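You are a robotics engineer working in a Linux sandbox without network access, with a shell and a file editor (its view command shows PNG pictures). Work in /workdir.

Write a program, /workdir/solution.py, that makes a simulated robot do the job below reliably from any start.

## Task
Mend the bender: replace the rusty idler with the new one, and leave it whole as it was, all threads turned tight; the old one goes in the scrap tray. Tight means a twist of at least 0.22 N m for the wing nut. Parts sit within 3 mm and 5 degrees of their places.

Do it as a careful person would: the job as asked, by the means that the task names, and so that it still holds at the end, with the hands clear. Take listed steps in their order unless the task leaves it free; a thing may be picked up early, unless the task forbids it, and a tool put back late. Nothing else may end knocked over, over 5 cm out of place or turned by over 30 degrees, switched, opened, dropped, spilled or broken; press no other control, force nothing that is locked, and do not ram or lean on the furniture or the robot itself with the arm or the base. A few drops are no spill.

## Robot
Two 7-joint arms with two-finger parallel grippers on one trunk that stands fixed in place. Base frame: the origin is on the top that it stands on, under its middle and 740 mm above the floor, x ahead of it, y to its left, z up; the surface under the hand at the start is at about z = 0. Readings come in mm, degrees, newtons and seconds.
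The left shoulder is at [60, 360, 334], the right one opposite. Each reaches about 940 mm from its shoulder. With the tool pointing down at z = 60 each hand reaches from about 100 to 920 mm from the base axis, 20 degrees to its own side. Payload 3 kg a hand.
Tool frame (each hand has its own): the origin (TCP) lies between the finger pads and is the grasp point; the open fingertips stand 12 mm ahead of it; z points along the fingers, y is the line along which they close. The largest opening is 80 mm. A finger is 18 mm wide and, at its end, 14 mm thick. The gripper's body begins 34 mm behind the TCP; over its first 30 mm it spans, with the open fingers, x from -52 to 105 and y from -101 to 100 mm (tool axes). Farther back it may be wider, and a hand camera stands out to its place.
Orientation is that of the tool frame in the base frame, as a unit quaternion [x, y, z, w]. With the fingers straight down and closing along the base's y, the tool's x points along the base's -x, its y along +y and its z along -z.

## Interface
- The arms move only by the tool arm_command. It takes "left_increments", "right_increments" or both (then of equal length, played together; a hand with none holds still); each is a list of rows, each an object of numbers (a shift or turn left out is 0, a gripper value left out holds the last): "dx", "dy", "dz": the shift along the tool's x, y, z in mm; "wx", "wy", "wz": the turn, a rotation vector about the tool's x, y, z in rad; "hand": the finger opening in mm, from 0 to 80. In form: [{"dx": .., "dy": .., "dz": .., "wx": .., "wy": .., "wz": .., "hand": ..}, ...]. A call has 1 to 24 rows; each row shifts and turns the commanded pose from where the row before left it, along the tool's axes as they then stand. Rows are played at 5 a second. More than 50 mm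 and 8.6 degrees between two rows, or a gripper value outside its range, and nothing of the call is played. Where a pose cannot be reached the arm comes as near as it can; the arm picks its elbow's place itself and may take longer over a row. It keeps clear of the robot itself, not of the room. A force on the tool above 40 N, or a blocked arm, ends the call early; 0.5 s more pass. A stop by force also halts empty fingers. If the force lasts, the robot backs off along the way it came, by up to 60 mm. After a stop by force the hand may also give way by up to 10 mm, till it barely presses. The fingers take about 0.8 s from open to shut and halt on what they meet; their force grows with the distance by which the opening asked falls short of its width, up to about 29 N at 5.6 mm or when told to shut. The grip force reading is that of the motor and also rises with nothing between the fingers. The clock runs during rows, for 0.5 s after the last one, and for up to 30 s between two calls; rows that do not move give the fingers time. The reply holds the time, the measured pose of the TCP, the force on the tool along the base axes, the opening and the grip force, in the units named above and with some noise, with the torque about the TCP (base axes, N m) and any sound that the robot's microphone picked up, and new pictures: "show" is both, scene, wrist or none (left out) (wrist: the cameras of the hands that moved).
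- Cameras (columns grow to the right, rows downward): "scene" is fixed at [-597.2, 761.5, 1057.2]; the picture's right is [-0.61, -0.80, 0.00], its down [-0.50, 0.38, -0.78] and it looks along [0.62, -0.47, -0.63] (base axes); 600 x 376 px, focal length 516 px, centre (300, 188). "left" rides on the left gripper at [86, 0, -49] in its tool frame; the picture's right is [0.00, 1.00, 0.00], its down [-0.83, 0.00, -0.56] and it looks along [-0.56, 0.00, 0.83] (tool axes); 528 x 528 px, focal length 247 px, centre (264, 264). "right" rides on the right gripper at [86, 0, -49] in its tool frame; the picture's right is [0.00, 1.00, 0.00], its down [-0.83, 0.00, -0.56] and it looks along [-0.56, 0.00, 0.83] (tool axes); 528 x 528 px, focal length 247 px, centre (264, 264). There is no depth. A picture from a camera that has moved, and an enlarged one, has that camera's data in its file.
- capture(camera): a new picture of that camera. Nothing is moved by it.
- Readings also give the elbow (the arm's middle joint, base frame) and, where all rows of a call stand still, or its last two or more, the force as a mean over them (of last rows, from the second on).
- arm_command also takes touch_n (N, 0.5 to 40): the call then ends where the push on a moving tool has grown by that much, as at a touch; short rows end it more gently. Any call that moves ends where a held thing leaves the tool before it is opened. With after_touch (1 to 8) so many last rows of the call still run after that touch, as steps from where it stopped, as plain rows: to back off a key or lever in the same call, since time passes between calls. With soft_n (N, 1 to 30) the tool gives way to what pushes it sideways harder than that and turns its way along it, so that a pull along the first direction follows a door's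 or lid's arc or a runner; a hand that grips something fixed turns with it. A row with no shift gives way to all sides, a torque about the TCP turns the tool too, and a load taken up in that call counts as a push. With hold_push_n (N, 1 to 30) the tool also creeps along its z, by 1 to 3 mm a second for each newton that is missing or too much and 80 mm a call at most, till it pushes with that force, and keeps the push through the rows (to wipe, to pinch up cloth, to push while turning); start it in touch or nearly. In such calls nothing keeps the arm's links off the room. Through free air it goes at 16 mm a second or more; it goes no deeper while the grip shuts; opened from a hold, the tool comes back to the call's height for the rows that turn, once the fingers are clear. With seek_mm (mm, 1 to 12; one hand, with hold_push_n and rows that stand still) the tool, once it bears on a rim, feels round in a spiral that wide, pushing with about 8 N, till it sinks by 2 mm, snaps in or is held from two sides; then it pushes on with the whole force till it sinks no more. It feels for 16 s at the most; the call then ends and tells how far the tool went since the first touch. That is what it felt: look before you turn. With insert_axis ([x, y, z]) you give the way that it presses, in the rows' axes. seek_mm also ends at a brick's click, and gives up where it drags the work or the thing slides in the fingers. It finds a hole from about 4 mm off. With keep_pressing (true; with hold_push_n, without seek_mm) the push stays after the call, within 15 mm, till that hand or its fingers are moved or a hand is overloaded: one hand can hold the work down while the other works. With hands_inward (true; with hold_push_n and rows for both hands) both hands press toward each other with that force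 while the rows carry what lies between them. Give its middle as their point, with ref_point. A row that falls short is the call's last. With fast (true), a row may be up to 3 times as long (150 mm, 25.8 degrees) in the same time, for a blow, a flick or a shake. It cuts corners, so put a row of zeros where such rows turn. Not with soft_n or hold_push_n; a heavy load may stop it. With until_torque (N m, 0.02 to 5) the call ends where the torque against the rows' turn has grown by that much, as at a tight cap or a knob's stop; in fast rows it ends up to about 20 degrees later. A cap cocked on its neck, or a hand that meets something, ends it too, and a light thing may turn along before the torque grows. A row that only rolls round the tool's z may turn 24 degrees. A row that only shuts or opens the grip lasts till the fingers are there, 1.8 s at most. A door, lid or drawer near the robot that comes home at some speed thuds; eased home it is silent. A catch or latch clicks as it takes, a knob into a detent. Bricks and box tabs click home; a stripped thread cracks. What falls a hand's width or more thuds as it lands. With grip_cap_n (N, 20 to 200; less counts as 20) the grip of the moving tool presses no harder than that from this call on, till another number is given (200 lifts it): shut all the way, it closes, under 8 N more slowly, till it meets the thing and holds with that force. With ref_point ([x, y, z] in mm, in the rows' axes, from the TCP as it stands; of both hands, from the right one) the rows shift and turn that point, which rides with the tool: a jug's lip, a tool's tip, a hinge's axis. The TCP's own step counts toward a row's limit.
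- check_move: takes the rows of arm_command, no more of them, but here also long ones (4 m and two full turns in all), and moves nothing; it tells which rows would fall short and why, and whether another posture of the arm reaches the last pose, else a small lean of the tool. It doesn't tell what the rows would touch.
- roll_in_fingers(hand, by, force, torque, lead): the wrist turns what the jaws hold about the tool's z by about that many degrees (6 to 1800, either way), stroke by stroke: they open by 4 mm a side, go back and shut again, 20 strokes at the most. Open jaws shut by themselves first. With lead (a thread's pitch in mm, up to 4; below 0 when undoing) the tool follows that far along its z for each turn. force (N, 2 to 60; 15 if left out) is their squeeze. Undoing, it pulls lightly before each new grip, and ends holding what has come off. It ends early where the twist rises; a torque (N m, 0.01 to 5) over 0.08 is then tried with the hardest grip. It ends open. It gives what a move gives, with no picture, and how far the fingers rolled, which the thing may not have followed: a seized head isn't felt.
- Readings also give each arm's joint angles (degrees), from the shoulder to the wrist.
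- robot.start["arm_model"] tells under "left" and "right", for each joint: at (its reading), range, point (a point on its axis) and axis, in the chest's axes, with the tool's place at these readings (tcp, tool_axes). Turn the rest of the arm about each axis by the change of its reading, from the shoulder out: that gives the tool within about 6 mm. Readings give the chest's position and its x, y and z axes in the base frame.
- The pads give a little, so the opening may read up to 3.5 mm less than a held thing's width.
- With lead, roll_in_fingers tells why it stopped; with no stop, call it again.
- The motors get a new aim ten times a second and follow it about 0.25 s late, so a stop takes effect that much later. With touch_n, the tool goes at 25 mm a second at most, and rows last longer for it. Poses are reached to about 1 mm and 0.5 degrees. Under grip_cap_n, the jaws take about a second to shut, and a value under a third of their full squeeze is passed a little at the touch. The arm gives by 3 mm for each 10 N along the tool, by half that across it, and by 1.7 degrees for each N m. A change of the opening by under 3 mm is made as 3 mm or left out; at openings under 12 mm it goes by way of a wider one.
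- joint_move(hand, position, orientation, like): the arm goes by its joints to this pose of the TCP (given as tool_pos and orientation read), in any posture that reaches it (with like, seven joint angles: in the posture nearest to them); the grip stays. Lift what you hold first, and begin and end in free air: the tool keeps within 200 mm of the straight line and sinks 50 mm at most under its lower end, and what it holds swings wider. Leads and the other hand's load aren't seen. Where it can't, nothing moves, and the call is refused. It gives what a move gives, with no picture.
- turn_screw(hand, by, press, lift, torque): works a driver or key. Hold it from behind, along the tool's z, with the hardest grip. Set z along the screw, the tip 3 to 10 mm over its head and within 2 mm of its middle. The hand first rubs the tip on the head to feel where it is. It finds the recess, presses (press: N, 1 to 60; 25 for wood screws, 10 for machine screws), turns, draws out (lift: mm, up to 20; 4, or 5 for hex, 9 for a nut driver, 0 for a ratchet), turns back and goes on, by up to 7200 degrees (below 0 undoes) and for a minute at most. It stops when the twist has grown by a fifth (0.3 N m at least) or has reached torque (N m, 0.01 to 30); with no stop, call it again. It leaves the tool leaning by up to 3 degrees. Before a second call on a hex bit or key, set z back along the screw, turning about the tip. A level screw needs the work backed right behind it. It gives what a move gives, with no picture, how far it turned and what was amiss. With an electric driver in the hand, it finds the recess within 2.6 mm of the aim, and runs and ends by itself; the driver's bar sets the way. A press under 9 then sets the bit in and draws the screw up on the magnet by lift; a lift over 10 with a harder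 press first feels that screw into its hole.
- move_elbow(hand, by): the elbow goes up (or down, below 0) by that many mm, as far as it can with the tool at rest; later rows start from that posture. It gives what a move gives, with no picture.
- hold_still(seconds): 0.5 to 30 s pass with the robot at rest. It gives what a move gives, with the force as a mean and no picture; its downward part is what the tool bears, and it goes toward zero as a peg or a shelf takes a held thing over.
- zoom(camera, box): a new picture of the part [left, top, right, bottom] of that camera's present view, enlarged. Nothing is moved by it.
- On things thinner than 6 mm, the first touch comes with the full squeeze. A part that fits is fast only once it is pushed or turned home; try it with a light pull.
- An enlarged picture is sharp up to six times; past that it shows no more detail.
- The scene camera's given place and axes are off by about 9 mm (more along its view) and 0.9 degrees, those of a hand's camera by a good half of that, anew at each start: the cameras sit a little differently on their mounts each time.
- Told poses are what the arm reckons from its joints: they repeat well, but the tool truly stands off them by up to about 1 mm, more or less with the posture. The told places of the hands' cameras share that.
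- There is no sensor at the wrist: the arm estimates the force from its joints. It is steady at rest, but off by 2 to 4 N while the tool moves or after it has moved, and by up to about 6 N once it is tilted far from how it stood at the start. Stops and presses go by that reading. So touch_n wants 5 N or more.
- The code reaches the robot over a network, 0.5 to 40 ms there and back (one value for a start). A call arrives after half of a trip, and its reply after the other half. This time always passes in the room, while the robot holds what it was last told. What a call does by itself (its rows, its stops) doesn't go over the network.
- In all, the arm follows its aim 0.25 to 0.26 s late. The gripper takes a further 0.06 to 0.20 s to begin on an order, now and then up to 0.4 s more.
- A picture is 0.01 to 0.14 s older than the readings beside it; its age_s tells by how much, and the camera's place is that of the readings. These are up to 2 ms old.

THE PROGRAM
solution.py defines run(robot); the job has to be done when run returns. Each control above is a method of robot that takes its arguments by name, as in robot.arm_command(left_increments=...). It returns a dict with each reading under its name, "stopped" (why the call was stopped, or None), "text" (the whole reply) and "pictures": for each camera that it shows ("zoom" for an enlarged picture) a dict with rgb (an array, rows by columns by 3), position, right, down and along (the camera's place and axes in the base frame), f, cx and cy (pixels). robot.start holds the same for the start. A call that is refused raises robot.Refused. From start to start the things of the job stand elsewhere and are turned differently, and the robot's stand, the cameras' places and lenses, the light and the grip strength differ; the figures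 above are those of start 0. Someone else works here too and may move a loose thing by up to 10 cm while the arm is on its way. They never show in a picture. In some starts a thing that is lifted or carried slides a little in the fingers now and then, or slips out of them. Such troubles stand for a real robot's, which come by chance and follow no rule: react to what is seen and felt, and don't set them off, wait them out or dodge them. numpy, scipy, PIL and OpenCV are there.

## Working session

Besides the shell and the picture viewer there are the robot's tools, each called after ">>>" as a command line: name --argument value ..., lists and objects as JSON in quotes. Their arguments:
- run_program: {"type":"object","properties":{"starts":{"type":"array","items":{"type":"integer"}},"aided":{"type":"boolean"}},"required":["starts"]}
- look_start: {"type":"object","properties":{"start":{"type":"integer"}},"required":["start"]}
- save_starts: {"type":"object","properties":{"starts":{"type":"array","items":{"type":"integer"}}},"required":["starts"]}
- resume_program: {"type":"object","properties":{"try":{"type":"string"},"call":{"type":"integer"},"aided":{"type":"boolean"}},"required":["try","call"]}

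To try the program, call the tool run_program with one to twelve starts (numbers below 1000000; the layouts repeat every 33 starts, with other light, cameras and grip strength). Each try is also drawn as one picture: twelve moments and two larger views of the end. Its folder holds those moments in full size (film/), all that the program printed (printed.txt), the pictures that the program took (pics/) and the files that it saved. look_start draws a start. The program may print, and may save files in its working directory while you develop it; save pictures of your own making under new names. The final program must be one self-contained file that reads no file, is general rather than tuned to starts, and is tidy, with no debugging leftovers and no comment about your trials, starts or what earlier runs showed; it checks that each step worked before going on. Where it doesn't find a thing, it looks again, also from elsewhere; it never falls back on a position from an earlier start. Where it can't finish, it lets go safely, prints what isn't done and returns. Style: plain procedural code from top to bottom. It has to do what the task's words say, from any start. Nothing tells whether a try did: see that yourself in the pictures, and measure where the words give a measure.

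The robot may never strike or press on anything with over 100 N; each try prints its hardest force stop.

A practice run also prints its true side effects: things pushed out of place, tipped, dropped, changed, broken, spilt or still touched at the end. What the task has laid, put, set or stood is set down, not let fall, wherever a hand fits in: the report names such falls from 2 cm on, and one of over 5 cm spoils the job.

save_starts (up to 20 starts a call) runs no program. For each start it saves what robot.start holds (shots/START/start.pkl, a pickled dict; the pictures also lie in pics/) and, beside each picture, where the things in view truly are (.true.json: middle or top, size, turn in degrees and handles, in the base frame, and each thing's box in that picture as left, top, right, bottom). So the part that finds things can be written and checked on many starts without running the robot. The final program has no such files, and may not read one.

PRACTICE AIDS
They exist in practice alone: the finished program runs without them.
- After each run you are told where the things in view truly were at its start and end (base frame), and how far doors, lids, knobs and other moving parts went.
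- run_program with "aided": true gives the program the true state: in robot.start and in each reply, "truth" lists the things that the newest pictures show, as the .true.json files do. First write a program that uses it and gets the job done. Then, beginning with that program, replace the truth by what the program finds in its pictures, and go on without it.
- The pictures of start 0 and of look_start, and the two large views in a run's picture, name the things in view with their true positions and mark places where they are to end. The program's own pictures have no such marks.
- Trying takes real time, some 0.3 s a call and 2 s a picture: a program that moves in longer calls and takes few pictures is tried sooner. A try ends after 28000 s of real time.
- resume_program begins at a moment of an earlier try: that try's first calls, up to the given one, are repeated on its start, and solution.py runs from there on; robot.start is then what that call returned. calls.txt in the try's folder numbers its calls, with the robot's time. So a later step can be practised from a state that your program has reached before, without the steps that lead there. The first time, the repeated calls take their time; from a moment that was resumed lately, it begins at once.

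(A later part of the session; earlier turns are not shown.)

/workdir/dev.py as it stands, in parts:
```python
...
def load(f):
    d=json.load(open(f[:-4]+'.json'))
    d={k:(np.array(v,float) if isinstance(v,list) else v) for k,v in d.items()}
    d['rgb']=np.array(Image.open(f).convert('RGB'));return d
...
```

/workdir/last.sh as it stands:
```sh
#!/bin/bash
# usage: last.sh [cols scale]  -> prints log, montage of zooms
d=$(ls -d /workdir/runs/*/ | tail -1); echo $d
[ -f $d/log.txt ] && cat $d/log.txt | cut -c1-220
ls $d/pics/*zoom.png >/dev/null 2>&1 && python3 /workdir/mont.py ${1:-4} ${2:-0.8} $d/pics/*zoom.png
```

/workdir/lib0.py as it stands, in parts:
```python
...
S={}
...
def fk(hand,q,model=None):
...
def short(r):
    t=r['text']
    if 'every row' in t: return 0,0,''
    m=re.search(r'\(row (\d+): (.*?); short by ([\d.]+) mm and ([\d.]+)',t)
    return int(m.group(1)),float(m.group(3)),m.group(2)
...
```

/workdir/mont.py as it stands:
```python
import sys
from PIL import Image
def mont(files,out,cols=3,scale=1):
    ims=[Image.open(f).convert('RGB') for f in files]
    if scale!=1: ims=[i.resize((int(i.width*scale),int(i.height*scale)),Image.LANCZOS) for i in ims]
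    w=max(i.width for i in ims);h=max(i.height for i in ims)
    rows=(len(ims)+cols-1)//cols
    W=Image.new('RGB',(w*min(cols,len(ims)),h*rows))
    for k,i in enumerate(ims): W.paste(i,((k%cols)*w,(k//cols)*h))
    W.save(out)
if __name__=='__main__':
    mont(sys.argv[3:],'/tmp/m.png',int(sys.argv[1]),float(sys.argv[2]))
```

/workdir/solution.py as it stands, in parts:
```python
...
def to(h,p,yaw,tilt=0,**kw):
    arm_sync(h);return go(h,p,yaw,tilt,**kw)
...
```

>>> resume_program --try "022_start17" --call 278 --aided true

```text
start 17: the program ran to its end; ended at 456 s after 37 calls; force stops 0; side effects: rr nut0 is still touched; picture: runs/023_start17/film.png
truly, at the start (base frame, mm): idler middle [156.0, 42.0, 31.0], turned -90.0 degrees; idler middle [102.0, 223.0, 15.0], turned -9.0 degrees; top plate middle [172.0, 0.0, 57.0], turned -90.0 degrees; crank middle [225.0, 0.0, 100.0], turned 0.0 degrees; shaft cap middle [187.0, 0.0, 102.0], turned -90.0 degrees; rusty idler middle [156.0, -42.0, 31.0], turned -90.0 degrees; scrap tray top [210.0, -320.0, 4.0], turned -90.0 degrees; leaflet middle [458.0, 242.0, 133.0], turned -105.0 degrees; rolled hoop middle [490.0, -300.0, 10.0], turned -90.0 degrees; rolled hoop middle [510.0, -460.0, 10.0], turned -90.0 degrees
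truly, at the end (base frame, mm): idler middle [156.0, 42.0, 31.0], turned -90.0 degrees; idler middle [102.0, 223.0, 15.0], turned -9.0 degrees; drive roller middle [186.0, 0.0, 59.0], turned -90.0 degrees; top plate middle [172.0, 0.0, 57.0], turned -90.0 degrees; crank middle [321.0, -70.0, 30.0], turned 0.0 degrees; wing nut middle [170.0, 92.0, 65.0], turned 102.0 degrees; rusty idler middle [156.0, -42.0, 31.0], turned -90.0 degrees; scrap tray top [210.0, -320.0, 4.0], turned -90.0 degrees; leaflet middle [458.0, 242.0, 133.0], turned -105.0 degrees; scrap tray middle [210.0, -320.0, 15.0], turned -90.0 degrees
```

```bash
cd /workdir; ./last.sh 2 1 | grep -v '^go'
```

```text
/workdir/runs/023_start17/
grip 417 [170.3  92.5  72. ] yaw 51.0 F -1.1 0.7 -1.4 T -0.06 -0.18 0.06 w 52.4   
grip 424 [169.9  91.8  72.1] yaw -129.9 F -2.1 0.9 -0.3 T -0.19 -0.41 -0.08 w 38.4   
tip tight 426 [169.7  92.1  72. ] yaw -170.1 F -2.1 -0.4 -1.6 T 0.07 -0.22 0.01 w 38.4   
tip tight 428 [169.7  92.2  72. ] yaw 180.0 F -4.3 -0.6 -1.3 T 0.11 -0.42 -0.13 w 38.4   
tip tight 429 [169.7  92.3  72. ] yaw 170.0 F -1.7 2.2 -2.2 T 0.11 -0.09 -0.07 w 38.4   
tip tight 430 [169.6  92.7  72. ] yaw 160.0 F -2.3 5.4 -1.5 T -0.06 -0.39 0.1 w 38.4   
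tip tight 432 [169.7  92.8  72. ] yaw 149.7 F -0.5 7.2 -1.4 T -0.24 -0.16 0.13 w 38.4   
tip tight 433 [169.7  92.8  72.1] yaw 140.2 F -1.4 6.6 -1.4 T -0.2 -0.07 0.19 w 38.4   
tip tight 434 [170.   92.7  72.2] yaw 130.4 F -2.0 4.1 -0.4 T -0.1 -0.19 0.38 w 38.4   
      T [170.0, 92.0, 65.0] 42.0 0 [53.0, 77.0]
tip tight 436 [170.2  92.3  71.9] yaw 120.0 F 1.9 3.5 -1.6 T -0.08 -0.22 0.31 w 38.1   
      T [170.0, 92.0, 65.0] 40.0 0 [53.0, 77.0]
tip tight 437 [170.2  92.1  72. ] yaw 109.6 F -1.1 2.5 -2.4 T -0.17 -0.33 0.03 w 37.1   
      T [170.0, 92.0, 65.0] 40.0 0 [53.0, 77.0]
tip tight 438 [170.2  90.9  72.3] yaw 99.7 F -1.9 -0.7 -0.4 T 0.02 -0.3 0.04 w 15.6  STOP in row 3 (right hand): the held thing left the tool; the commanded  
      T [170.0, 92.0, 65.0] 70.0 0 [53.0, 77.0]
grip 440 [170.2  90.9  72.2] yaw 99.7 F -2.7 -0.8 -1.1 T 0.0 -0.31 0.05 w 51.7   
      T [170.0, 92.0, 65.0] 70.0 0 [53.0, 77.0]
grip 444 [170.2  92.4  71.9] yaw 160.0 F -1.4 0.9 0.1 T 0.06 -0.1 0.07 w 38.4   
hold 445 [170.2  92.4  71.9] yaw 160.0 F -1.3 0.8 0.1 T 0.07 -0.12 0.1 w 38.4   
tip undo 446 [170.2  92.4  71.9] yaw 164.3 F -1.6 -0.7 -1.4 T 0.0 -0.32 -0.01 w 38.4   
tip undo 448 [170.2  92.4  72. ] yaw 167.8 F -1.3 -1.8 -1.0 T 0.09 -0.24 0.04 w 38.4   
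      T [170.0, 92.0, 65.0] 78.0 0 [53.0, 77.0]
tip undo 449 [170.2  92.4  72. ] yaw 172.1 F -2.9 1.3 0.7 T -0.15 -0.48 0.13 w 38.4   
tip undo 450 [170.2  92.4  72. ] yaw 175.9 F -3.0 0.8 -0.2 T -0.07 -0.38 0.05 w 38.4   
      T [170.0, 92.0, 65.0] 86.0 0 [53.0, 77.0]
tip undo 452 [170.2  92.4  72. ] yaw 179.8 F -2.4 1.2 -1.0 T -0.1 -0.28 0.02 w 38.4   
tip undo 453 [170.2  92.4  72. ] yaw -176.0 F -1.9 -1.9 -0.5 T 0.28 -0.31 -0.14 w 38.4   
      T [170.0, 92.0, 65.0] 94.0 0 [53.0, 77.0]
tip undo 454 [170.2  92.4  72. ] yaw -172.0 F -0.9 2.6 -3.8 T -0.31 -0.23 -0.03 w 38.4   
tip undo 456 [170.2  92.4  72.1] yaw -167.9 F -2.9 0.0 -1.4 T 0.12 -0.42 0.12 w 38.4   
      T [170.0, 92.0, 65.0] 102.0 0 [53.0, 77.0]
```

```bash
cd /workdir
cat > lay.py <<'EOF'
import json,glob,numpy as np,cv2
st={}
for s in range(33):
    T={}
    for f in glob.glob(f'shots/{s}/pics/*.true.json'):
        for t in json.load(open(f))['things']:
            if 'centre' in t: T[(t['name'],tuple(t['centre']))]=t
    st[s]=list(T.values())
stand={**{k:(120,150) for k in (0,1,3,5,7,8,9,10,12,13,14,15,16,18,19,22,25,27,28,32)},**{k:(170,100) for k in (2,4,6,11,21,26,30)},**{k:(170,0) for k in (17,20,23,24,29,31)}}
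ims=[]
for C in ((120,150),(170,100),(170,0)):
    im=np.full((800,520,3),255,np.uint8);k=0.6
    P=lambda x,y:(int(60+x*k+30),int(430-y*k))
    for g in range(-600,701,100): cv2.line(im,P(-150,g),P(700,g),(230,230,230));cv2.putText(im,str(g),P(-150,g),0,0.35,(0,0,0))
    for g in range(-100,701,100): cv2.line(im,P(g,-600),P(g,700),(230,230,230));cv2.putText(im,str(g),P(g,-590),0,0.35,(0,0,0))
    for y in (360,-360): cv2.circle(im,P(60,y),int(90*k),(0,0,0))
    cv2.circle(im,P(60,-360),int(300*k),(0,160,0));cv2.circle(im,P(0,0),30,(0,0,0))
    cv2.rectangle(im,P(C[0]-52,C[1]-120),P(C[0]+52,C[1]+120),(120,120,0),2)
    for s in range(33):
        if stand[s]!=C: continue
        for t in st[s]:
            c=t['centre'];a=np.radians(t['yaw']);u=np.array([np.cos(a),np.sin(a)]);v=np.array([-u[1],u[0]])
            if t['name'] in('leaflet','scrap tray'):
                q=[np.array(c[:2])+i*u*t['size'][0]/2+j*v*t['size'][1]/2 for i,j in((1,1),(1,-1),(-1,-1),(-1,1))]
                cv2.polylines(im,[np.array([P(*p) for p in q])],True,(0,0,255) if 'tray' in t['name'] else (0,150,220))
            if t['name']=='rolled hoop': cv2.circle(im,P(*c[:2]),int(61*k),(80,80,80))
            if t['name']=='idler' and c[2]<20: cv2.circle(im,P(*c[:2]),12,(255,0,0));cv2.putText(im,str(s),P(c[0]-12,c[1]-6),0,0.35,(255,0,0))
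    ims.append(im)
cv2.imwrite('/tmp/m.png',np.hstack(ims))
print('no idler:',[s for s in range(33) if not any(t['name']=='idler' and t['centre'][2]<20 for t in st[s])])
print('no leaflet:',[s for s in range(33) if not any(t['name']=='leaflet' for t in st[s])])
print(set(t['name'] for s in st for t in st[s]))
EOF
python3 lay.py
```

```text
no idler: [9, 16]
no leaflet: []
{'scrap tray', 'crank', 'rolled hoop', 'wing nut', 'shaft cap', 'idler', 'top plate', 'rusty idler', 'leaflet'}
```

View /tmp/m.png

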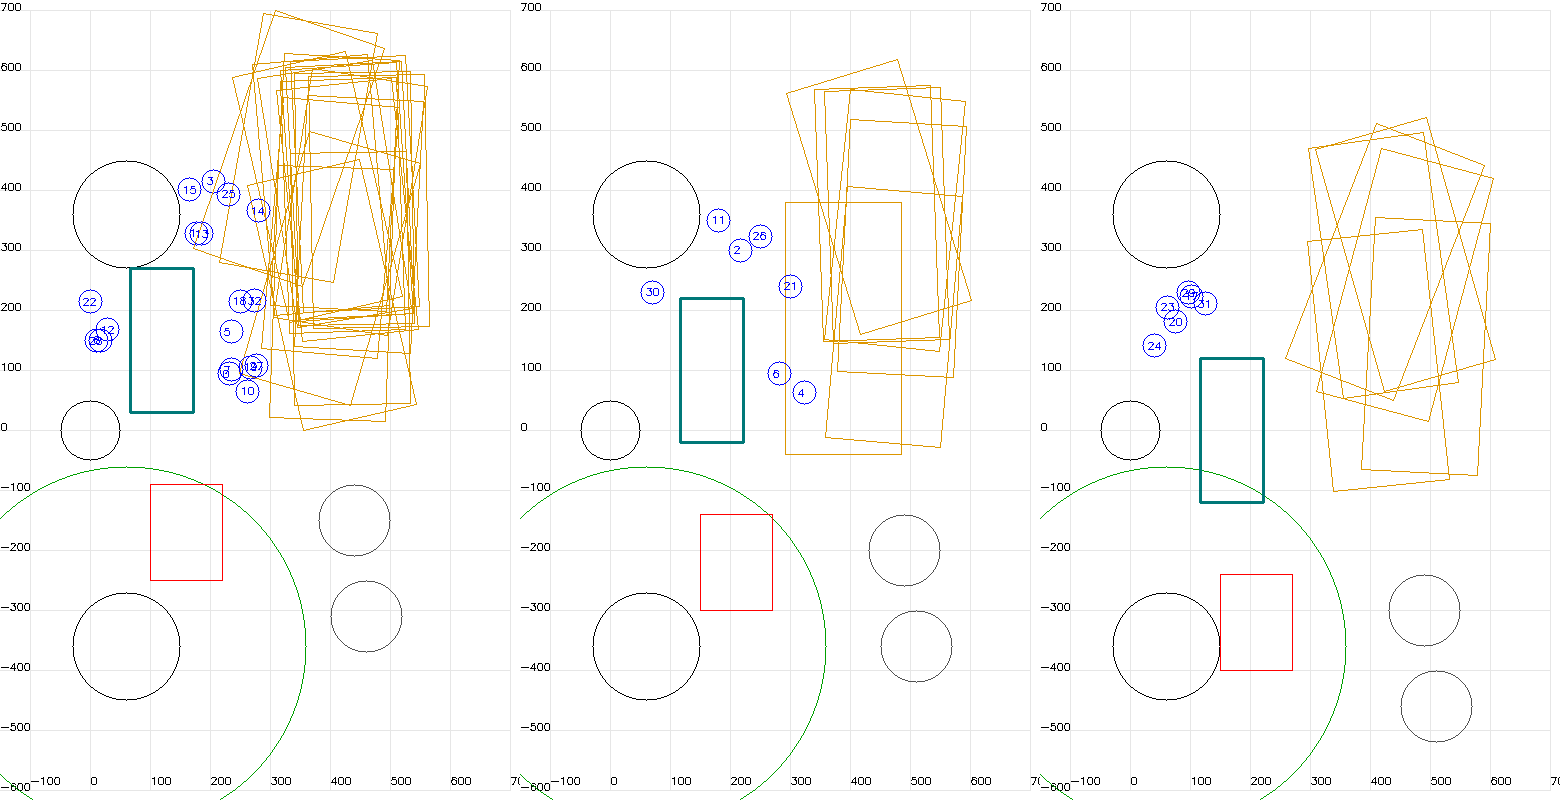

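```bash
cd /workdir; python3 mont.py 7 0.42 $(for s in 0 1 2 3 4 5 6 7 8 9 10 11 12 13; do echo shots/$s/pics/000_right.png shots/$s/pics/000_left.png; done); python3 - <<'EOF'
import pickle
for s in range(0,33,3):
    d=pickle.load(open(f'/workdir/shots/{s}/start.pkl','rb'))
    print(s,d['left_tool_pos'],d['right_tool_pos'],d['left_orientation'],d['right_orientation'],round(d['pictures']['right']['f'],1),d['right_joint angles'])
EOF
```

```text
0 [426.5, 518.9, 360.7] [451.7, -360.1, 240.4] [0.0, 1.0, 0.0, 0.0] [0.0, 1.0, 0.0, 0.0] 247.4 [-3.0, -19.4, 3.2, 154.1, 1.4, 45.3, -1.1]
3 [442.2, 505.3, 330.5] [452.0, -359.6, 330.4] [0.0, 1.0, 0.0, 0.0] [0.0, 1.0, 0.0, 0.0] 247.4 [0.7, -27.3, -0.6, 146.5, -0.3, 60.8, 0.3]
6 [579.0, 331.9, 299.6] [482.3, -52.8, 353.0] [0.0, 1.0, 0.0, 0.0] [0.0, 1.0, 0.0, 0.0] 247.4 [30.9, -5.3, 5.0, 121.6, 0.5, 63.6, 35.7]
9 [389.9, 503.1, 386.1] [451.9, -359.2, 240.5] [0.001, 1.0, 0.001, -0.001] [0.0, 1.0, 0.0, -0.001] 247.4 [-0.9, -19.3, 1.0, 154.1, 0.5, 45.3, -0.3]
12 [360.4, 543.6, 290.1] [452.3, -360.4, 289.9] [0.0, 1.0, 0.0, 0.0] [0.001, 1.0, 0.0, 0.001] 247.4 [-0.9, -24.4, 0.9, 150.4, 0.5, 54.0, -0.3]
15 [411.3, 494.9, 387.1] [451.6, -360.1, 240.5] [-0.002, 1.0, -0.001, 0.001] [0.0, 1.0, 0.0, -0.001] 247.4 [-2.2, -19.4, 2.3, 154.1, 1.1, 45.3, -0.8]
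18 [381.2, 494.6, 350.5] [452.3, -359.7, 351.0] [0.0, 1.0, 0.0, 0.0] [-0.001, 1.0, 0.0, 0.0] 247.4 [-1.4, -28.3, 1.3, 144.2, 0.7, 64.1, -0.7]
21 [427.5, 318.6, 338.1] [551.7, -95.3, 335.6] [0.0, 1.0, 0.0, 0.001] [0.0, 1.0, 0.0, 0.0] 247.4 [22.7, 1.7, 5.7, 115.9, -0.2, 62.4, 28.4]
24 [552.0, 95.8, 299.9] [572.9, -360.0, 299.4] [-0.001, 1.0, -0.001, 0.0] [0.0, 1.0, 0.0, 0.0] 247.4 [-0.5, -3.8, 0.5, 128.1, 0.0, 55.7, 0.0]
27 [317.7, 474.7, 291.6] [452.0, -360.2, 291.9] [0.001, 1.0, 0.001, -0.001] [0.0, 1.0, 0.0, 0.0] 247.4 [-1.8, -24.6, 1.7, 150.2, 0.9, 54.4, -0.7]
30 [508.7, 333.7, 330.1] [537.1, -143.8, 286.7] [0.0, 1.0, 0.0, 0.0] [0.0, 1.0, 0.0, 0.0] 247.4 [20.0, -1.1, 4.4, 127.0, 0.1, 54.2, 24.3]
```

View /tmp/m.png

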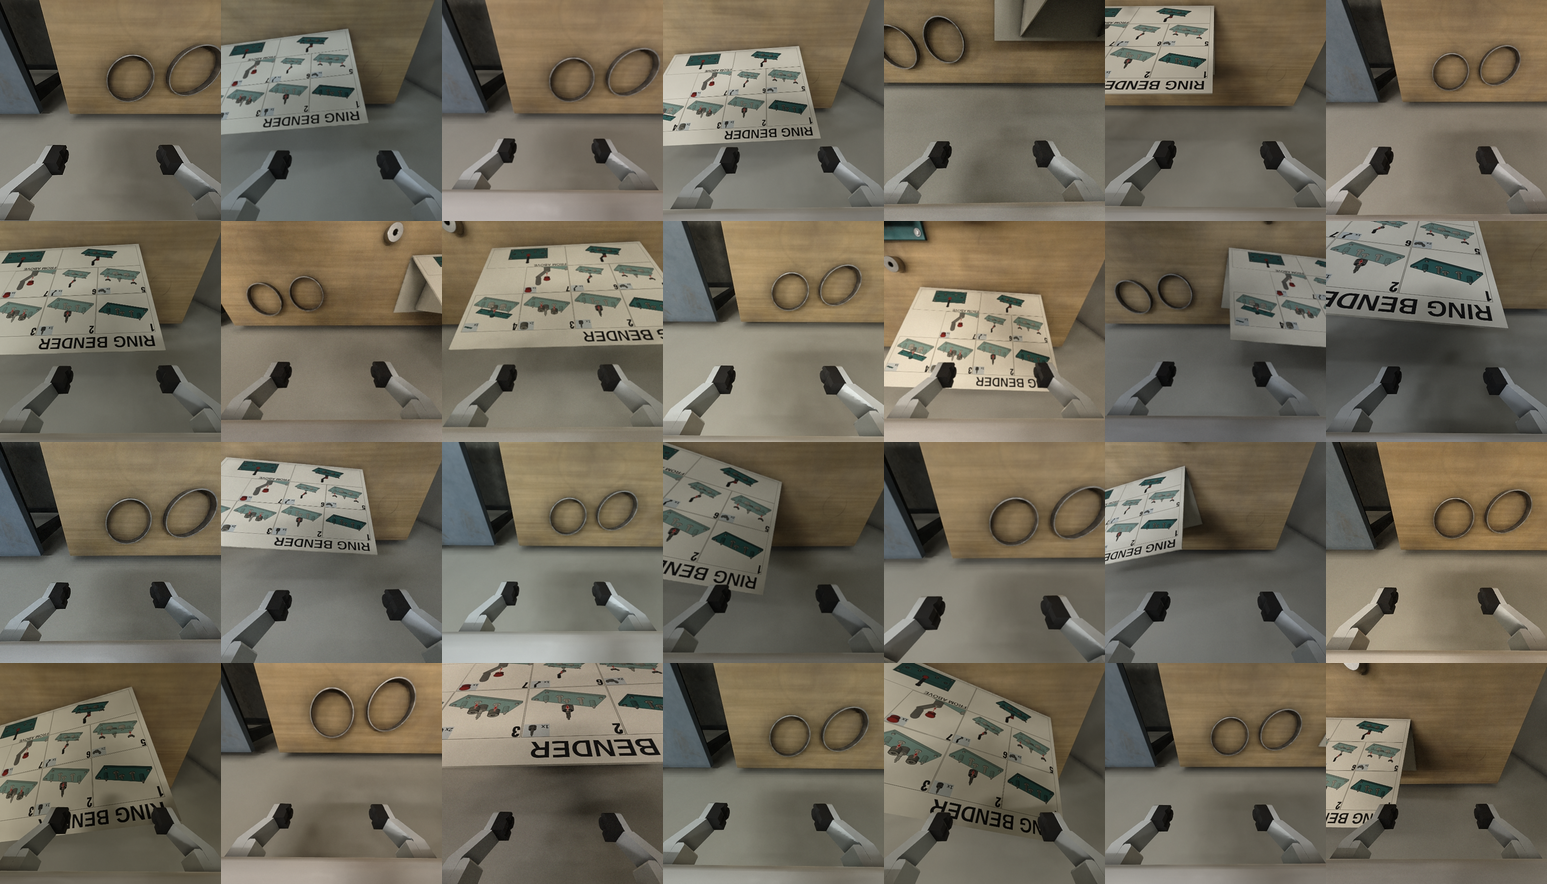

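```bash
cd /workdir; head -5 runs/019_start0/log.txt | cut -c1-220; python3 - <<'EOF'
import pickle,numpy as np
exec(open('lib0.py').read())
d=pickle.load(open('/workdir/shots/0/start.pkl','rb'));S['model']=d['arm_model']
print(d['arm_model']['left'])
for q in ([62,12,-125,100,0,68,-30],[62,12,0,100,0,68,-30]):
    p,R,pts,ax=fk('left',q);print(p,R[:,2],pts[3])
EOF
python3 mont.py 3 1 shots/0/pics/000_left.png runs/019_start0/film/*11* 2>/dev/null || ls runs/019_start0/film
```

```text
go 1 [399.9 500.5 450. ] yaw -0.0 F -0.4 -1.7 -0.3 T 0.14 0.07 0.02 w 80.0 ('q', [-23, -35, 0, 135, 0, 80, -23])  
go 4 [ 399.8 -149.9  349.7] yaw 90.3 F 0.8 -3.3 1.3 T 0.44 0.19 -0.19 w 80.0 ('q', [26, -27, 6, 143, 2, 64, -61])  
go 6 [250.5 699.5 449.9] yaw 30.1 F -0.6 -1.6 1.1 T 0.17 0.04 0.07 w 80.0 ('q', [-38, -32, -17, 131, -10, 80, -22])  
jmove 10 [352.5 864.5 549.1] yaw 30.0 F -0.8 -2.5 -0.4 T 0.29 -0.03 0.09 w 80.0 ('q', [58, 14, -122, 100, 2, 68, -31])  
go 13 [135.8 150.1 169.2] yaw 135.0 F 1.5 0.1 2.1 T 0.18 0.11 0.03 w 80.0 ('q', [50, 11, 32, 134, -9, 37, -47])  
{'at': [-23.43, -27.37, -0.01, 141.98, 0.0, 65.41, -23.47], 'range': [[-164.0, 164.0], [-99.0, 99.0], [-164.0, 164.0], [6.0, 174.0], [-164.0, 164.0], [-33.0, 179.0], [-209.0, 119.0]], 'point': [[60.0, 360.0, 0.0], [60.0, 360.0, 0.0], [-73.3, 302.2, 280.7], [-6.1, 331.4, 318.6], [345.7, 483.9, 233.7], [345.7, 483.9, 233.7], [426.4, 518.9, 126.6]], 'axis': [[0.0, 0.0, -1.0], [-0.3977, 0.9175, 0.0], [0.4218, 0.1828, -0.8881], [-0.3978, 0.9175, -0.0001], [-0.8341, -0.3617, 0.4165], [-0.3978, 0.9175, -0.0001], [0.0003, 0.0002, 1.0]], 'slides': [False, False, False, False, False, False, False], 'tcp': [426.4, 518.9, 26.6], 'tool_axes': [[-1.0, 0.0004, 0.0003], [0.0004, 1.0, -0.0002], [-0.0003, -0.0002, -1.0]]}
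[352.  864.7 549.2] [ 0.   0.4 -0.9] [128.7 374.6 653. ]
[ 351.8 -188.6  351.6] [-0. -0. -1.] [128.8 230.7 626. ]
```

View /workdir/runs/020_start0/film.png

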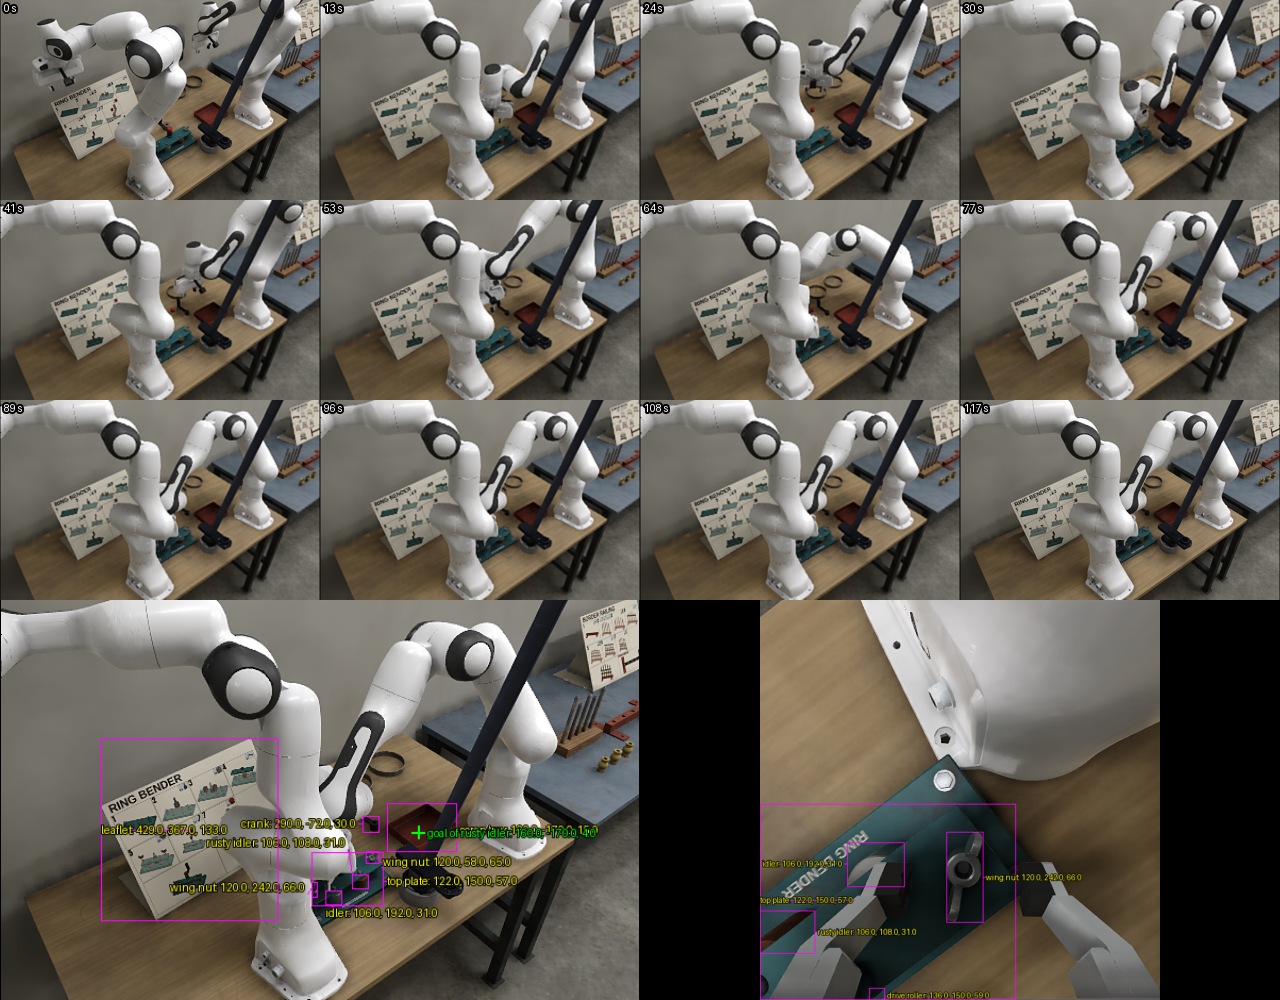

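```bash
cd /workdir; mkdir -p src; cat > src/10_head.py <<'EOF'
"""Replace the rusty idler of the ring bender with the new one.

A pose of a hand is [x, y, z, yaw, tilt] of its pinch point, which lies a little ahead of the TCP.
At yaw 0 the hand's camera is on the -x side; a positive tilt raises the camera.
A place of a thing is [x, y, z, yaw] of the foot of its upright axis. Units: mm, degrees, N.
"""
import re

import cv2
import numpy as np
from scipy.optimize import least_squares
from scipy.spatial.transform import Rotation

PINCH = 7.0
SHOULDERS = {"left": np.array([60.0, 360.0]), "right": np.array([60.0, -360.0])}
THREAD_PITCH = 1.25
MAP_ORIGIN, MAP_CELL, MAP_SIZE = np.array([-250.0, -700.0]), 2.0, (500, 780)


def disc(x, y, radius):
    angles = np.linspace(0, 2 * np.pi, 32, endpoint=False)
    return np.c_[x + radius * np.cos(angles), y + radius * np.sin(angles)]


def rect(x0, y0, x1, y1):
    return np.array([[x0, y0], [x1, y0], [x1, y1], [x0, y1]], float)


# Shapes as upright prisms (outline, bottom, top) round each thing's own axis.
SHAPES = {
    "bender": [(rect(-52, -120, 52, 120), 0, 14), (disc(0, -92, 9), 14, 47), (disc(0, 92, 9), 14, 47),
               (disc(0, -92, 4), 47, 64), (disc(0, 92, 4), 47, 64), (disc(-14, -42, 6), 14, 58),
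               (disc(-14, 42, 6), 14, 58), (disc(16, 0, 20), 16, 46), (disc(16, 0, 7), 46, 90),
               (disc(16, 0, 3), 90, 102)],
    "idler": [(disc(0, 0, 20), 0, 30)],
    "plate": [(rect(-42.5, -108, 14.5, 108), 0, 6), (disc(0, 0, 14), 6, 20)],
    "nut": [(disc(0, 0, 8.5), 0, 11), (rect(-20, -2, 20, 2), 8, 24)],
    "crank": [(disc(0, 0, 13), 0, 24), (rect(0, -8, 85, 8), 10, 18), (disc(77, 0, 10), 18, 69)],
    "cap": [(disc(0, 0, 13), 0, 19)],
    "tray": [(rect(-60, -80, 60, -76), 0, 30), (rect(-60, 76, 60, 80), 0, 30),
             (rect(-60, -80, -56, 80), 0, 30), (rect(56, -80, 60, 80), 0, 30)],
    "hoop": [(disc(0, 0, 61), 0, 20)],
    "leaflet": [(rect(-97 + 97 * z / 265, -210, 97, 210), z, z + 15) for z in range(0, 265, 15)],
}
# How each part is held: height of the pinch over its foot, opening before the grip, width in the grip,
# straight lift that frees it, and the hand's yaws against the part's own (None for a round part).
HOLDS = {
    "cap": dict(height=7, opening=54, width=24.6, lift=25, yaws=None),
    "crank": dict(height=10, opening=54, width=25.8, lift=45, yaws=(0,)),
    "nut": dict(height=12, opening=52, width=15.6, lift=20, yaws=(0, 180)),
    "plate": dict(height=17, opening=50, width=26.9, lift=65, yaws=(90, 270)),
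    "idler": dict(height=15, opening=60, width=38.5, lift=55, yaws=None),
}
# The hand and wrist as boxes in the tool's axes: x from, x to, half width in y, z from, z to.
HAND_BOXES = [(-20, 20, 102, -70, -34), (-28, 28, 102, -104, -70), (-52, -27, 16, -85, -47),
              (70, 106, 13, -86, -52), (28, 70, 13, -100, -70), (-45, 45, 45, -165, -104),
              (-75, 75, 75, -140, -115), (-55, 55, 55, -290, -165)]

state = {}
places = {}


class Setback(Exception):
    """A step did not work out; the message tells which."""


EOF
cat > src/20_motion.py <<'EOF'
# ---------------------------------------------------------------- moving a hand

def wrap(angle, period=360):
    return (angle + period / 2) % period - period / 2


def turned(points, yaw):
    """Points in the plane, turned about the origin."""
    c, s = np.cos(np.radians(yaw)), np.sin(np.radians(yaw))
    return np.asarray(points, float) @ np.array([[c, s], [-s, c]])


def tool_axes(pose):
    return Rotation.from_euler("ZY", [pose[3], 180 + pose[4]], degrees=True).as_matrix()


def shifted(pose, x=0, y=0, z=0, yaw=0, tilt=0):
    return pose + np.array([x, y, z, yaw, tilt])


def reading(hand, name):
    return np.array(state["reply"][f"{hand}_{name}"], float)


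def tool_frame(hand):
    return reading(hand, "tool_pos"), Rotation.from_quat(reading(hand, "orientation")).as_matrix()


def here(hand):
    """The measured pose; its yaw counts on through whole turns, as the wrist does."""
    tcp, axes = tool_frame(hand)
    yaw = np.degrees(np.arctan2(-axes[0, 1], axes[1, 1]))
    state["yaw"][hand] += wrap(yaw - state["yaw"][hand])
    return np.r_[tcp + PINCH * axes[:, 2], state["yaw"][hand], np.degrees(np.arctan2(axes[2, 0], -axes[2, 2]))]


def subdivide(start, way, mm, degrees):
    poses = []
    for goal in way:
        change = goal - start
        count = max(1, np.linalg.norm(change[:3]) / mm, np.linalg.norm(change[3:]) / degrees)
        poses += list(np.linspace(start, goal, int(np.ceil(count)) + 1)[1:])
        start = goal
    return poses


def rows_through(frame, poses):
    """Increments that lead from a tool frame through the poses."""
    tcp, axes = frame
    rows = []
    for pose in poses:
        next_axes = tool_axes(pose)
        next_tcp = pose[:3] - PINCH * next_axes[:, 2]
        step = np.r_[axes.T @ (next_tcp - tcp), Rotation.from_matrix(axes.T @ next_axes).as_rotvec()]
        rows.append(dict(zip(("dx", "dy", "dz", "wx", "wy", "wz"), step.tolist())))
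        tcp, axes = next_tcp, next_axes
    return rows


def play(hand, rows, **options):
    """Play the rows; returns why they were stopped, or None."""
    for first in range(0, len(rows), 22):
        state["reply"] = state["robot"].arm_command(**{f"{hand}_increments": rows[first:first + 22]}, **options)
        here(hand)
        if state["reply"]["stopped"]:
            return state["reply"]["stopped"]
    return None


def move(hand, *way, mm=40, degrees=7.8, **options):
    return play(hand, rows_through(tool_frame(hand), subdivide(here(hand), way, mm, degrees)), **options)


def fingers(hand, opening):
    play(hand, [{"hand": float(opening)}])
    return float(reading(hand, "width"))


def first_short(hand, poses):
    """Index of the first of these poses that the arm would not reach, or None."""
    text = state["robot"].check_move(**{f"{hand}_increments": rows_through(tool_frame(hand), poses)})["text"]
    return None if "every row" in text else int(re.search(r"row (\d+)", text).group(1)) - 1


def reaches(hand, way):
    poses = subdivide(here(hand), way, 400, 50)
    return len(poses) <= 24 and first_short(hand, poses) is None


def follow(hand, way):
    """Go along a way through free air and make sure of having arrived."""
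    stopped = move(hand, *way)
    for _ in range(2):
        error = here(hand) - way[-1]
        if not stopped and np.abs(error[:3]).max() < 1.5 and np.abs(error[3:]).max() < 1.0:
            return
        if stopped or np.abs(error).max() > 20:
            break
        stopped = move(hand, way[-1])
    if stopped or np.abs(here(hand) - way[-1]).max() > 4:
        raise Setback(f"the {hand} hand did not get through: {stopped or 'out of reach'}")


# ---------------------------------------------------------------- keeping clear of things

def kind_of(name):
    return name.split()[-1]


def outlines_of(name, place):
    return [(turned(outline, place[3]) + place[:2], place[2] + bottom, place[2] + top)
            for outline, bottom, top in SHAPES[kind_of(name)]]


def height_map(without=(), margin=4):
    """How high the bench and all that stands on it reach, each thing widened by a margin."""
    prisms = [prism for name, place in places.items() if name not in without for prism in outlines_of(name, place)]
    prisms += [(disc(0, 0, 55), 0, 115)]
    for shoulder in SHOULDERS.values():
        prisms += [(disc(*shoulder, 88 - margin), 0, 135), (disc(*shoulder, 60 - margin), 0, 900)]
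    heights = np.zeros(MAP_SIZE, np.float32)
    for outline, _, top in sorted(prisms, key=lambda prism: prism[2]):
        cells = np.round((outline - MAP_ORIGIN)[:, ::-1] / MAP_CELL * 16).astype(np.int32)
        cv2.fillConvexPoly(heights, cells, float(top), shift=4)
    size = 2 * int(margin / MAP_CELL) + 1
    return cv2.dilate(heights, cv2.getStructuringElement(cv2.MORPH_ELLIPSE, (size, size)))


def height_at(heights, points):
    cells = np.round((points[..., :2] - MAP_ORIGIN) / MAP_CELL).astype(int)
    return heights[cells[..., 0].clip(0, MAP_SIZE[0] - 1), cells[..., 1].clip(0, MAP_SIZE[1] - 1)]


def hand_points(opening):
    """Points on the hand's surface, from the pinch point, in the tool's axes."""
    boxes = [(x0, x1, -half, half, z0, z1) for x0, x1, half, z0, z1 in HAND_BOXES]
    for thickness, z0, z1 in ((14, -10, 12), (30, -34, -20)):
        inner, outer = opening / 2, opening / 2 + thickness
        boxes += [(-9, 9, inner, outer, z0, z1), (-9, 9, -outer, -inner, z0, z1)]
    points = []
    for box in boxes:
        spacing = 9 if box[5] > -100 else 25
        spans = [np.linspace(a, b, int(np.ceil((b - a) / spacing)) + 1) for a, b in zip(box[::2], box[1::2])]
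        grid = np.stack(np.meshgrid(*spans), -1).reshape(-1, 3)
        points.append(grid[(grid[:, 2] == box[5]) | (grid[:, 0] == box[0]) | (grid[:, 0] == box[1])])
    return np.vstack(points) - [0, 0, PINCH]


def load_points(name, place, pose):
    """Points on the underside of a part at a place, as a hand at this pose holds it."""
    points = []
    for outline, bottom, _ in outlines_of(name, place):
        rim = np.vstack([np.linspace(a, b, int(np.linalg.norm(b - a) / 6) + 2)
                         for a, b in zip(outline, np.roll(outline, 1, axis=0))])
        points.append(np.c_[rim, np.full(len(rim), bottom)])
    return (np.vstack(points) - pose[:3]) @ tool_axes(pose)


def clearance(heights, points, poses):
    """The least gap between the points of a hand at these poses and what lies beneath them."""
    gaps = []
    for pose in poses:
        spots = pose[:3] + points @ tool_axes(pose).T
        gaps.append((spots[:, 2] - height_at(heights, spots)).min())
    return min(gaps)


def backed_off(pose, lift):
    """The two poses by which a hand leaves a spot: straight up, then back along the tool."""
    raised = shifted(pose, z=lift)
    return [raised, shifted(raised, *(-max(95 - lift, 0) * tool_axes(pose)[:, 2]))]


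def crossings(start, goal, heights, points):
    """Ways between two poses in free air that clear everything, the low and direct ones first."""
    hub = np.r_[places["bender"][:2] + [70, 0]] if "bender" in places else (start[:2] + goal[:2]) / 2
    for over_hub in (False, True):
        found = 0
        for level in (0, 140, 190, 260, 330, 400):
            first, last = (shifted(pose, z=max(level - pose[2], 0)) for pose in (start, goal))
            middle = [np.r_[hub, max(level, 190), pose[3:]] for pose in (start, goal)] if over_hub else []
            way = [first, *middle, last, goal]
            if clearance(heights, points, subdivide(first, way[1:-1], 15, 8)) > 12:
                yield way
                found += 1
                if found == 2:
                    break


def travel(hand, goal, load=None, then=()):
    """Go to a pose in free air, from which the poses of `then` have to be in reach."""
    heights = height_map(without=[load[0]] if load else [], margin=10)
    points = np.vstack([hand_points(80)] + ([load[1]] if load else []))
    for way in crossings(here(hand), goal, heights, points):
        if reaches(hand, [*way, *then]):
            follow(hand, way)
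            return True
    return False


def stand_aside(spot):
    """Park the left arm upright and outward, with the slim side of its shoulder to the spot."""
    towards = np.degrees(np.arctan2(*(spot[:2] - SHOULDERS["left"])[::-1]))
    joints = [-towards, 12, max(towards - 65, -155), 100, 0, 68, -30]
    model = state["robot"].start["arm_model"]["left"]
    axes, offset = np.eye(3), np.zeros(3)
    for angle, angle_at, point, axis in zip(joints, model["at"], np.array(model["point"]), np.array(model["axis"])):
        turn = Rotation.from_rotvec(axis / np.linalg.norm(axis) * np.radians(angle - angle_at)).as_matrix()
        offset, axes = offset + axes @ (point - turn @ point), axes @ turn
    position = axes @ model["tcp"] + offset + state["robot"].start["chest position"]
    orientation = Rotation.from_matrix(axes @ np.array(model["tool_axes"]).T).as_quat()
    state["reply"] = state["robot"].joint_move(hand="left", position=position.tolist(),
                                               orientation=orientation.tolist(), like=[float(j) for j in joints])
    here("left")


EOF
cat > src/dev.py <<'EOF'
# ---- dev
np.set_printoptions(precision=1,suppress=True,linewidth=200)
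import json
def log(*a):
    with open('log.txt','a') as f: print(*a,file=f)
def rep(hand,tag=''):
    r=state['reply']
    extra=[l[:110] for l in r['text'].split('\n') if not l.startswith(('time','left','right','chest','head pan','stopped','stops so far'))]
    log(tag,'%.0f'%r['time'],here(hand),'F',*r[hand+'_wrist_force'],'Tz',r[hand+'_torque'][2],'w',r[hand+'_width'],[round(v) for v in r[hand+'_joint angles']] if state.get('q') else '','STOP '+str(r['stopped'])[8:80] if r['stopped'] else '',extra or '')
def begin(robot,yl=0,yr=0):
    state.update(robot=robot,reply=robot.start,yaw={'left':yl,'right':yr})
    here('left');here('right')
def cap(hand,tag=''):
    r=state['robot'].capture(camera=hand)
    with open('truth.jsonl','a') as f: f.write(json.dumps(dict(tag=tag,time=r['time'],truth=r.get('truth'),tcp=r[hand+'_tool_pos'],quat=r[hand+'_orientation']))+'\n')
    return r
EOF
cat > t.py <<'EOF'
def run(robot):
    begin(robot);state['q']=1
    log(list(robot.start.keys()))
    for h in ('left','right'):
        p=here(h);follow(h,[np.r_[p[:2],400,p[3:]]])
    follow('left',[np.array([380,520,450,0,0.]),np.array([270,620,430,30,20.])]);cap('left','L');rep('left')
    follow('left',[np.array([250,700,450,30,0.])])
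    stand_aside(np.array([120,240.]));rep('left')
    follow('right',[np.array([330,-120,400,0,25.])]);r=cap('right','V1');rep('right')
    follow('right',[np.array([330,230,400,0,25.])]);r2=cap('right','V2');rep('right')
    t=[t for t in r['truth']+r2['truth'] if t['name']=='top plate'][0]
    C=np.array(t['centre'][:2])-[2,0]
    for d,z,yaw,tilt in (((40,0),200,0,20),((0,0),190,90,10),((-10,0),200,180,20)):
        follow('right',[np.r_[C+d,z,yaw,tilt]]);cap('right','K');rep('right')
EOF
cat > mk.sh <<'EOF'
#!/bin/bash
cd /workdir; cat src/[0-9]*.py src/dev.py t.py > solution.py; python3 -c "import ast;ast.parse(open('solution.py').read())"
EOF
chmod +x mk.sh; ./mk.sh
```

```text
(no output)
```

>>> run_program --starts '[1,24]' --aided true

```text
start 1: the program crashed; ended at 5 s after 4 calls; force stops 0; side effects: none; picture: runs/024_start1/film.png
truly, at the start (base frame, mm): idler middle [106.0, 192.0, 31.0], turned -90.0 degrees; idler middle [177.0, 328.0, 15.0], turned -70.0 degrees; top plate middle [122.0, 150.0, 57.0], turned -90.0 degrees; crank middle [175.0, 150.0, 100.0], turned 0.0 degrees; wing nut middle [120.0, 242.0, 65.0], turned -90.0 degrees; wing nut middle [120.0, 58.0, 65.0], turned -90.0 degrees; shaft cap middle [137.0, 150.0, 102.0], turned -90.0 degrees; rusty idler middle [106.0, 108.0, 31.0], turned -90.0 degrees; rolled hoop middle [460.0, -310.0, 10.0], turned -90.0 degrees; leaflet middle [441.0, 410.0, 133.0], turned -87.0 degrees; rolled hoop middle [440.0, -150.0, 10.0], turned -90.0 degrees; scrap tray middle [160.0, -170.0, 15.0], turned -90.0 degrees
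truly, at the end (base frame, mm): idler middle [106.0, 192.0, 31.0], turned -90.0 degrees; idler middle [177.0, 328.0, 15.0], turned -70.0 degrees; drive roller middle [136.0, 150.0, 59.0], turned -90.0 degrees; top plate middle [122.0, 150.0, 57.0], turned -90.0 degrees; crank middle [175.0, 150.0, 100.0], turned 0.0 degrees; wing nut middle [120.0, 242.0, 65.0], turned -90.0 degrees; wing nut middle [120.0, 58.0, 65.0], turned -90.0 degrees; shaft cap middle [137.0, 150.0, 102.0], turned -90.0 degrees; rusty idler middle [106.0, 108.0, 31.0], turned -90.0 degrees; rolled hoop middle [460.0, -310.0, 10.0], turned -90.0 degrees; leaflet middle [441.0, 410.0, 133.0], turned -87.0 degrees; rolled hoop middle [440.0, -150.0, 10.0], turned -90.0 degrees
Traceback (most recent call last):
  File "solution.py", line 304, in run
    follow('left',[np.array([380,520,450,0,0.]),np.array([270,620,430,30,20.])]);cap('left','L');rep('left')
                                                                                 ~~~^^^^^^^^^^^^
  File "solution.py", line 297, in cap
    with open('truth.jsonl','a') as f: f.write(json.dumps(dict(tag=tag,time=r['time'],truth=r.get('truth'),tcp=r[hand+'_tool_pos'],quat=r[hand+'_orientation']))+'\n')
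                                                                            ~^^^^^^^^
KeyError: 'time'

start 24: the program crashed; ended at 7 s after 4 calls; force stops 0; side effects: none; picture: runs/024_start24/film.png
truly, at the start (base frame, mm): idler middle [156.0, 42.0, 31.0], turned -90.0 degrees; idler middle [41.0, 141.0, 15.0], turned 170.0 degrees; top plate middle [172.0, 0.0, 57.0], turned -90.0 degrees; crank middle [225.0, 0.0, 100.0], turned 0.0 degrees; wing nut middle [170.0, 92.0, 65.0], turned -90.0 degrees; wing nut middle [170.0, -92.0, 65.0], turned -90.0 degrees; shaft cap middle [187.0, 0.0, 102.0], turned -90.0 degrees; rusty idler middle [156.0, -42.0, 31.0], turned -90.0 degrees; rolled hoop middle [490.0, -300.0, 10.0], turned -90.0 degrees; rolled hoop middle [510.0, -460.0, 10.0], turned -90.0 degrees; leaflet middle [423.0, 274.0, 133.0], turned -82.0 degrees
truly, at the end (base frame, mm): idler middle [156.0, 42.0, 31.0], turned -90.0 degrees; idler middle [41.0, 141.0, 15.0], turned 170.0 degrees; top plate middle [172.0, 0.0, 57.0], turned -90.0 degrees; crank middle [225.0, 0.0, 100.0], turned 0.0 degrees; wing nut middle [170.0, 92.0, 65.0], turned -90.0 degrees; shaft cap middle [187.0, 0.0, 102.0], turned -90.0 degrees; rusty idler middle [156.0, -42.0, 31.0], turned -90.0 degrees; rolled hoop middle [490.0, -300.0, 10.0], turned -90.0 degrees; rolled hoop middle [510.0, -460.0, 10.0], turned -90.0 degrees
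Traceback (most recent call last):
  File "solution.py", line 304, in run
    follow('left',[np.array([380,520,450,0,0.]),np.array([270,620,430,30,20.])]);cap('left','L');rep('left')
                                                                                 ~~~^^^^^^^^^^^^
  File "solution.py", line 297, in cap
    with open('truth.jsonl','a') as f: f.write(json.dumps(dict(tag=tag,time=r['time'],truth=r.get('truth'),tcp=r[hand+'_tool_pos'],quat=r[hand+'_orientation']))+'\n')
                                                                            ~^^^^^^^^
KeyError: 'time'
```

```bash
cd /workdir; sed -i "s/dict(tag=tag,time=r\['time'\],truth=r.get('truth'),tcp=r\[hand+'_tool_pos'\],quat=r\[hand+'_orientation'\])/dict(tag=tag,time=state['reply']['time'],truth=r.get('truth'),tcp=state['reply'][hand+'_tool_pos'],quat=state['reply'][hand+'_orientation'])/" src/dev.py; ./mk.sh
```

```text
(no output)
```

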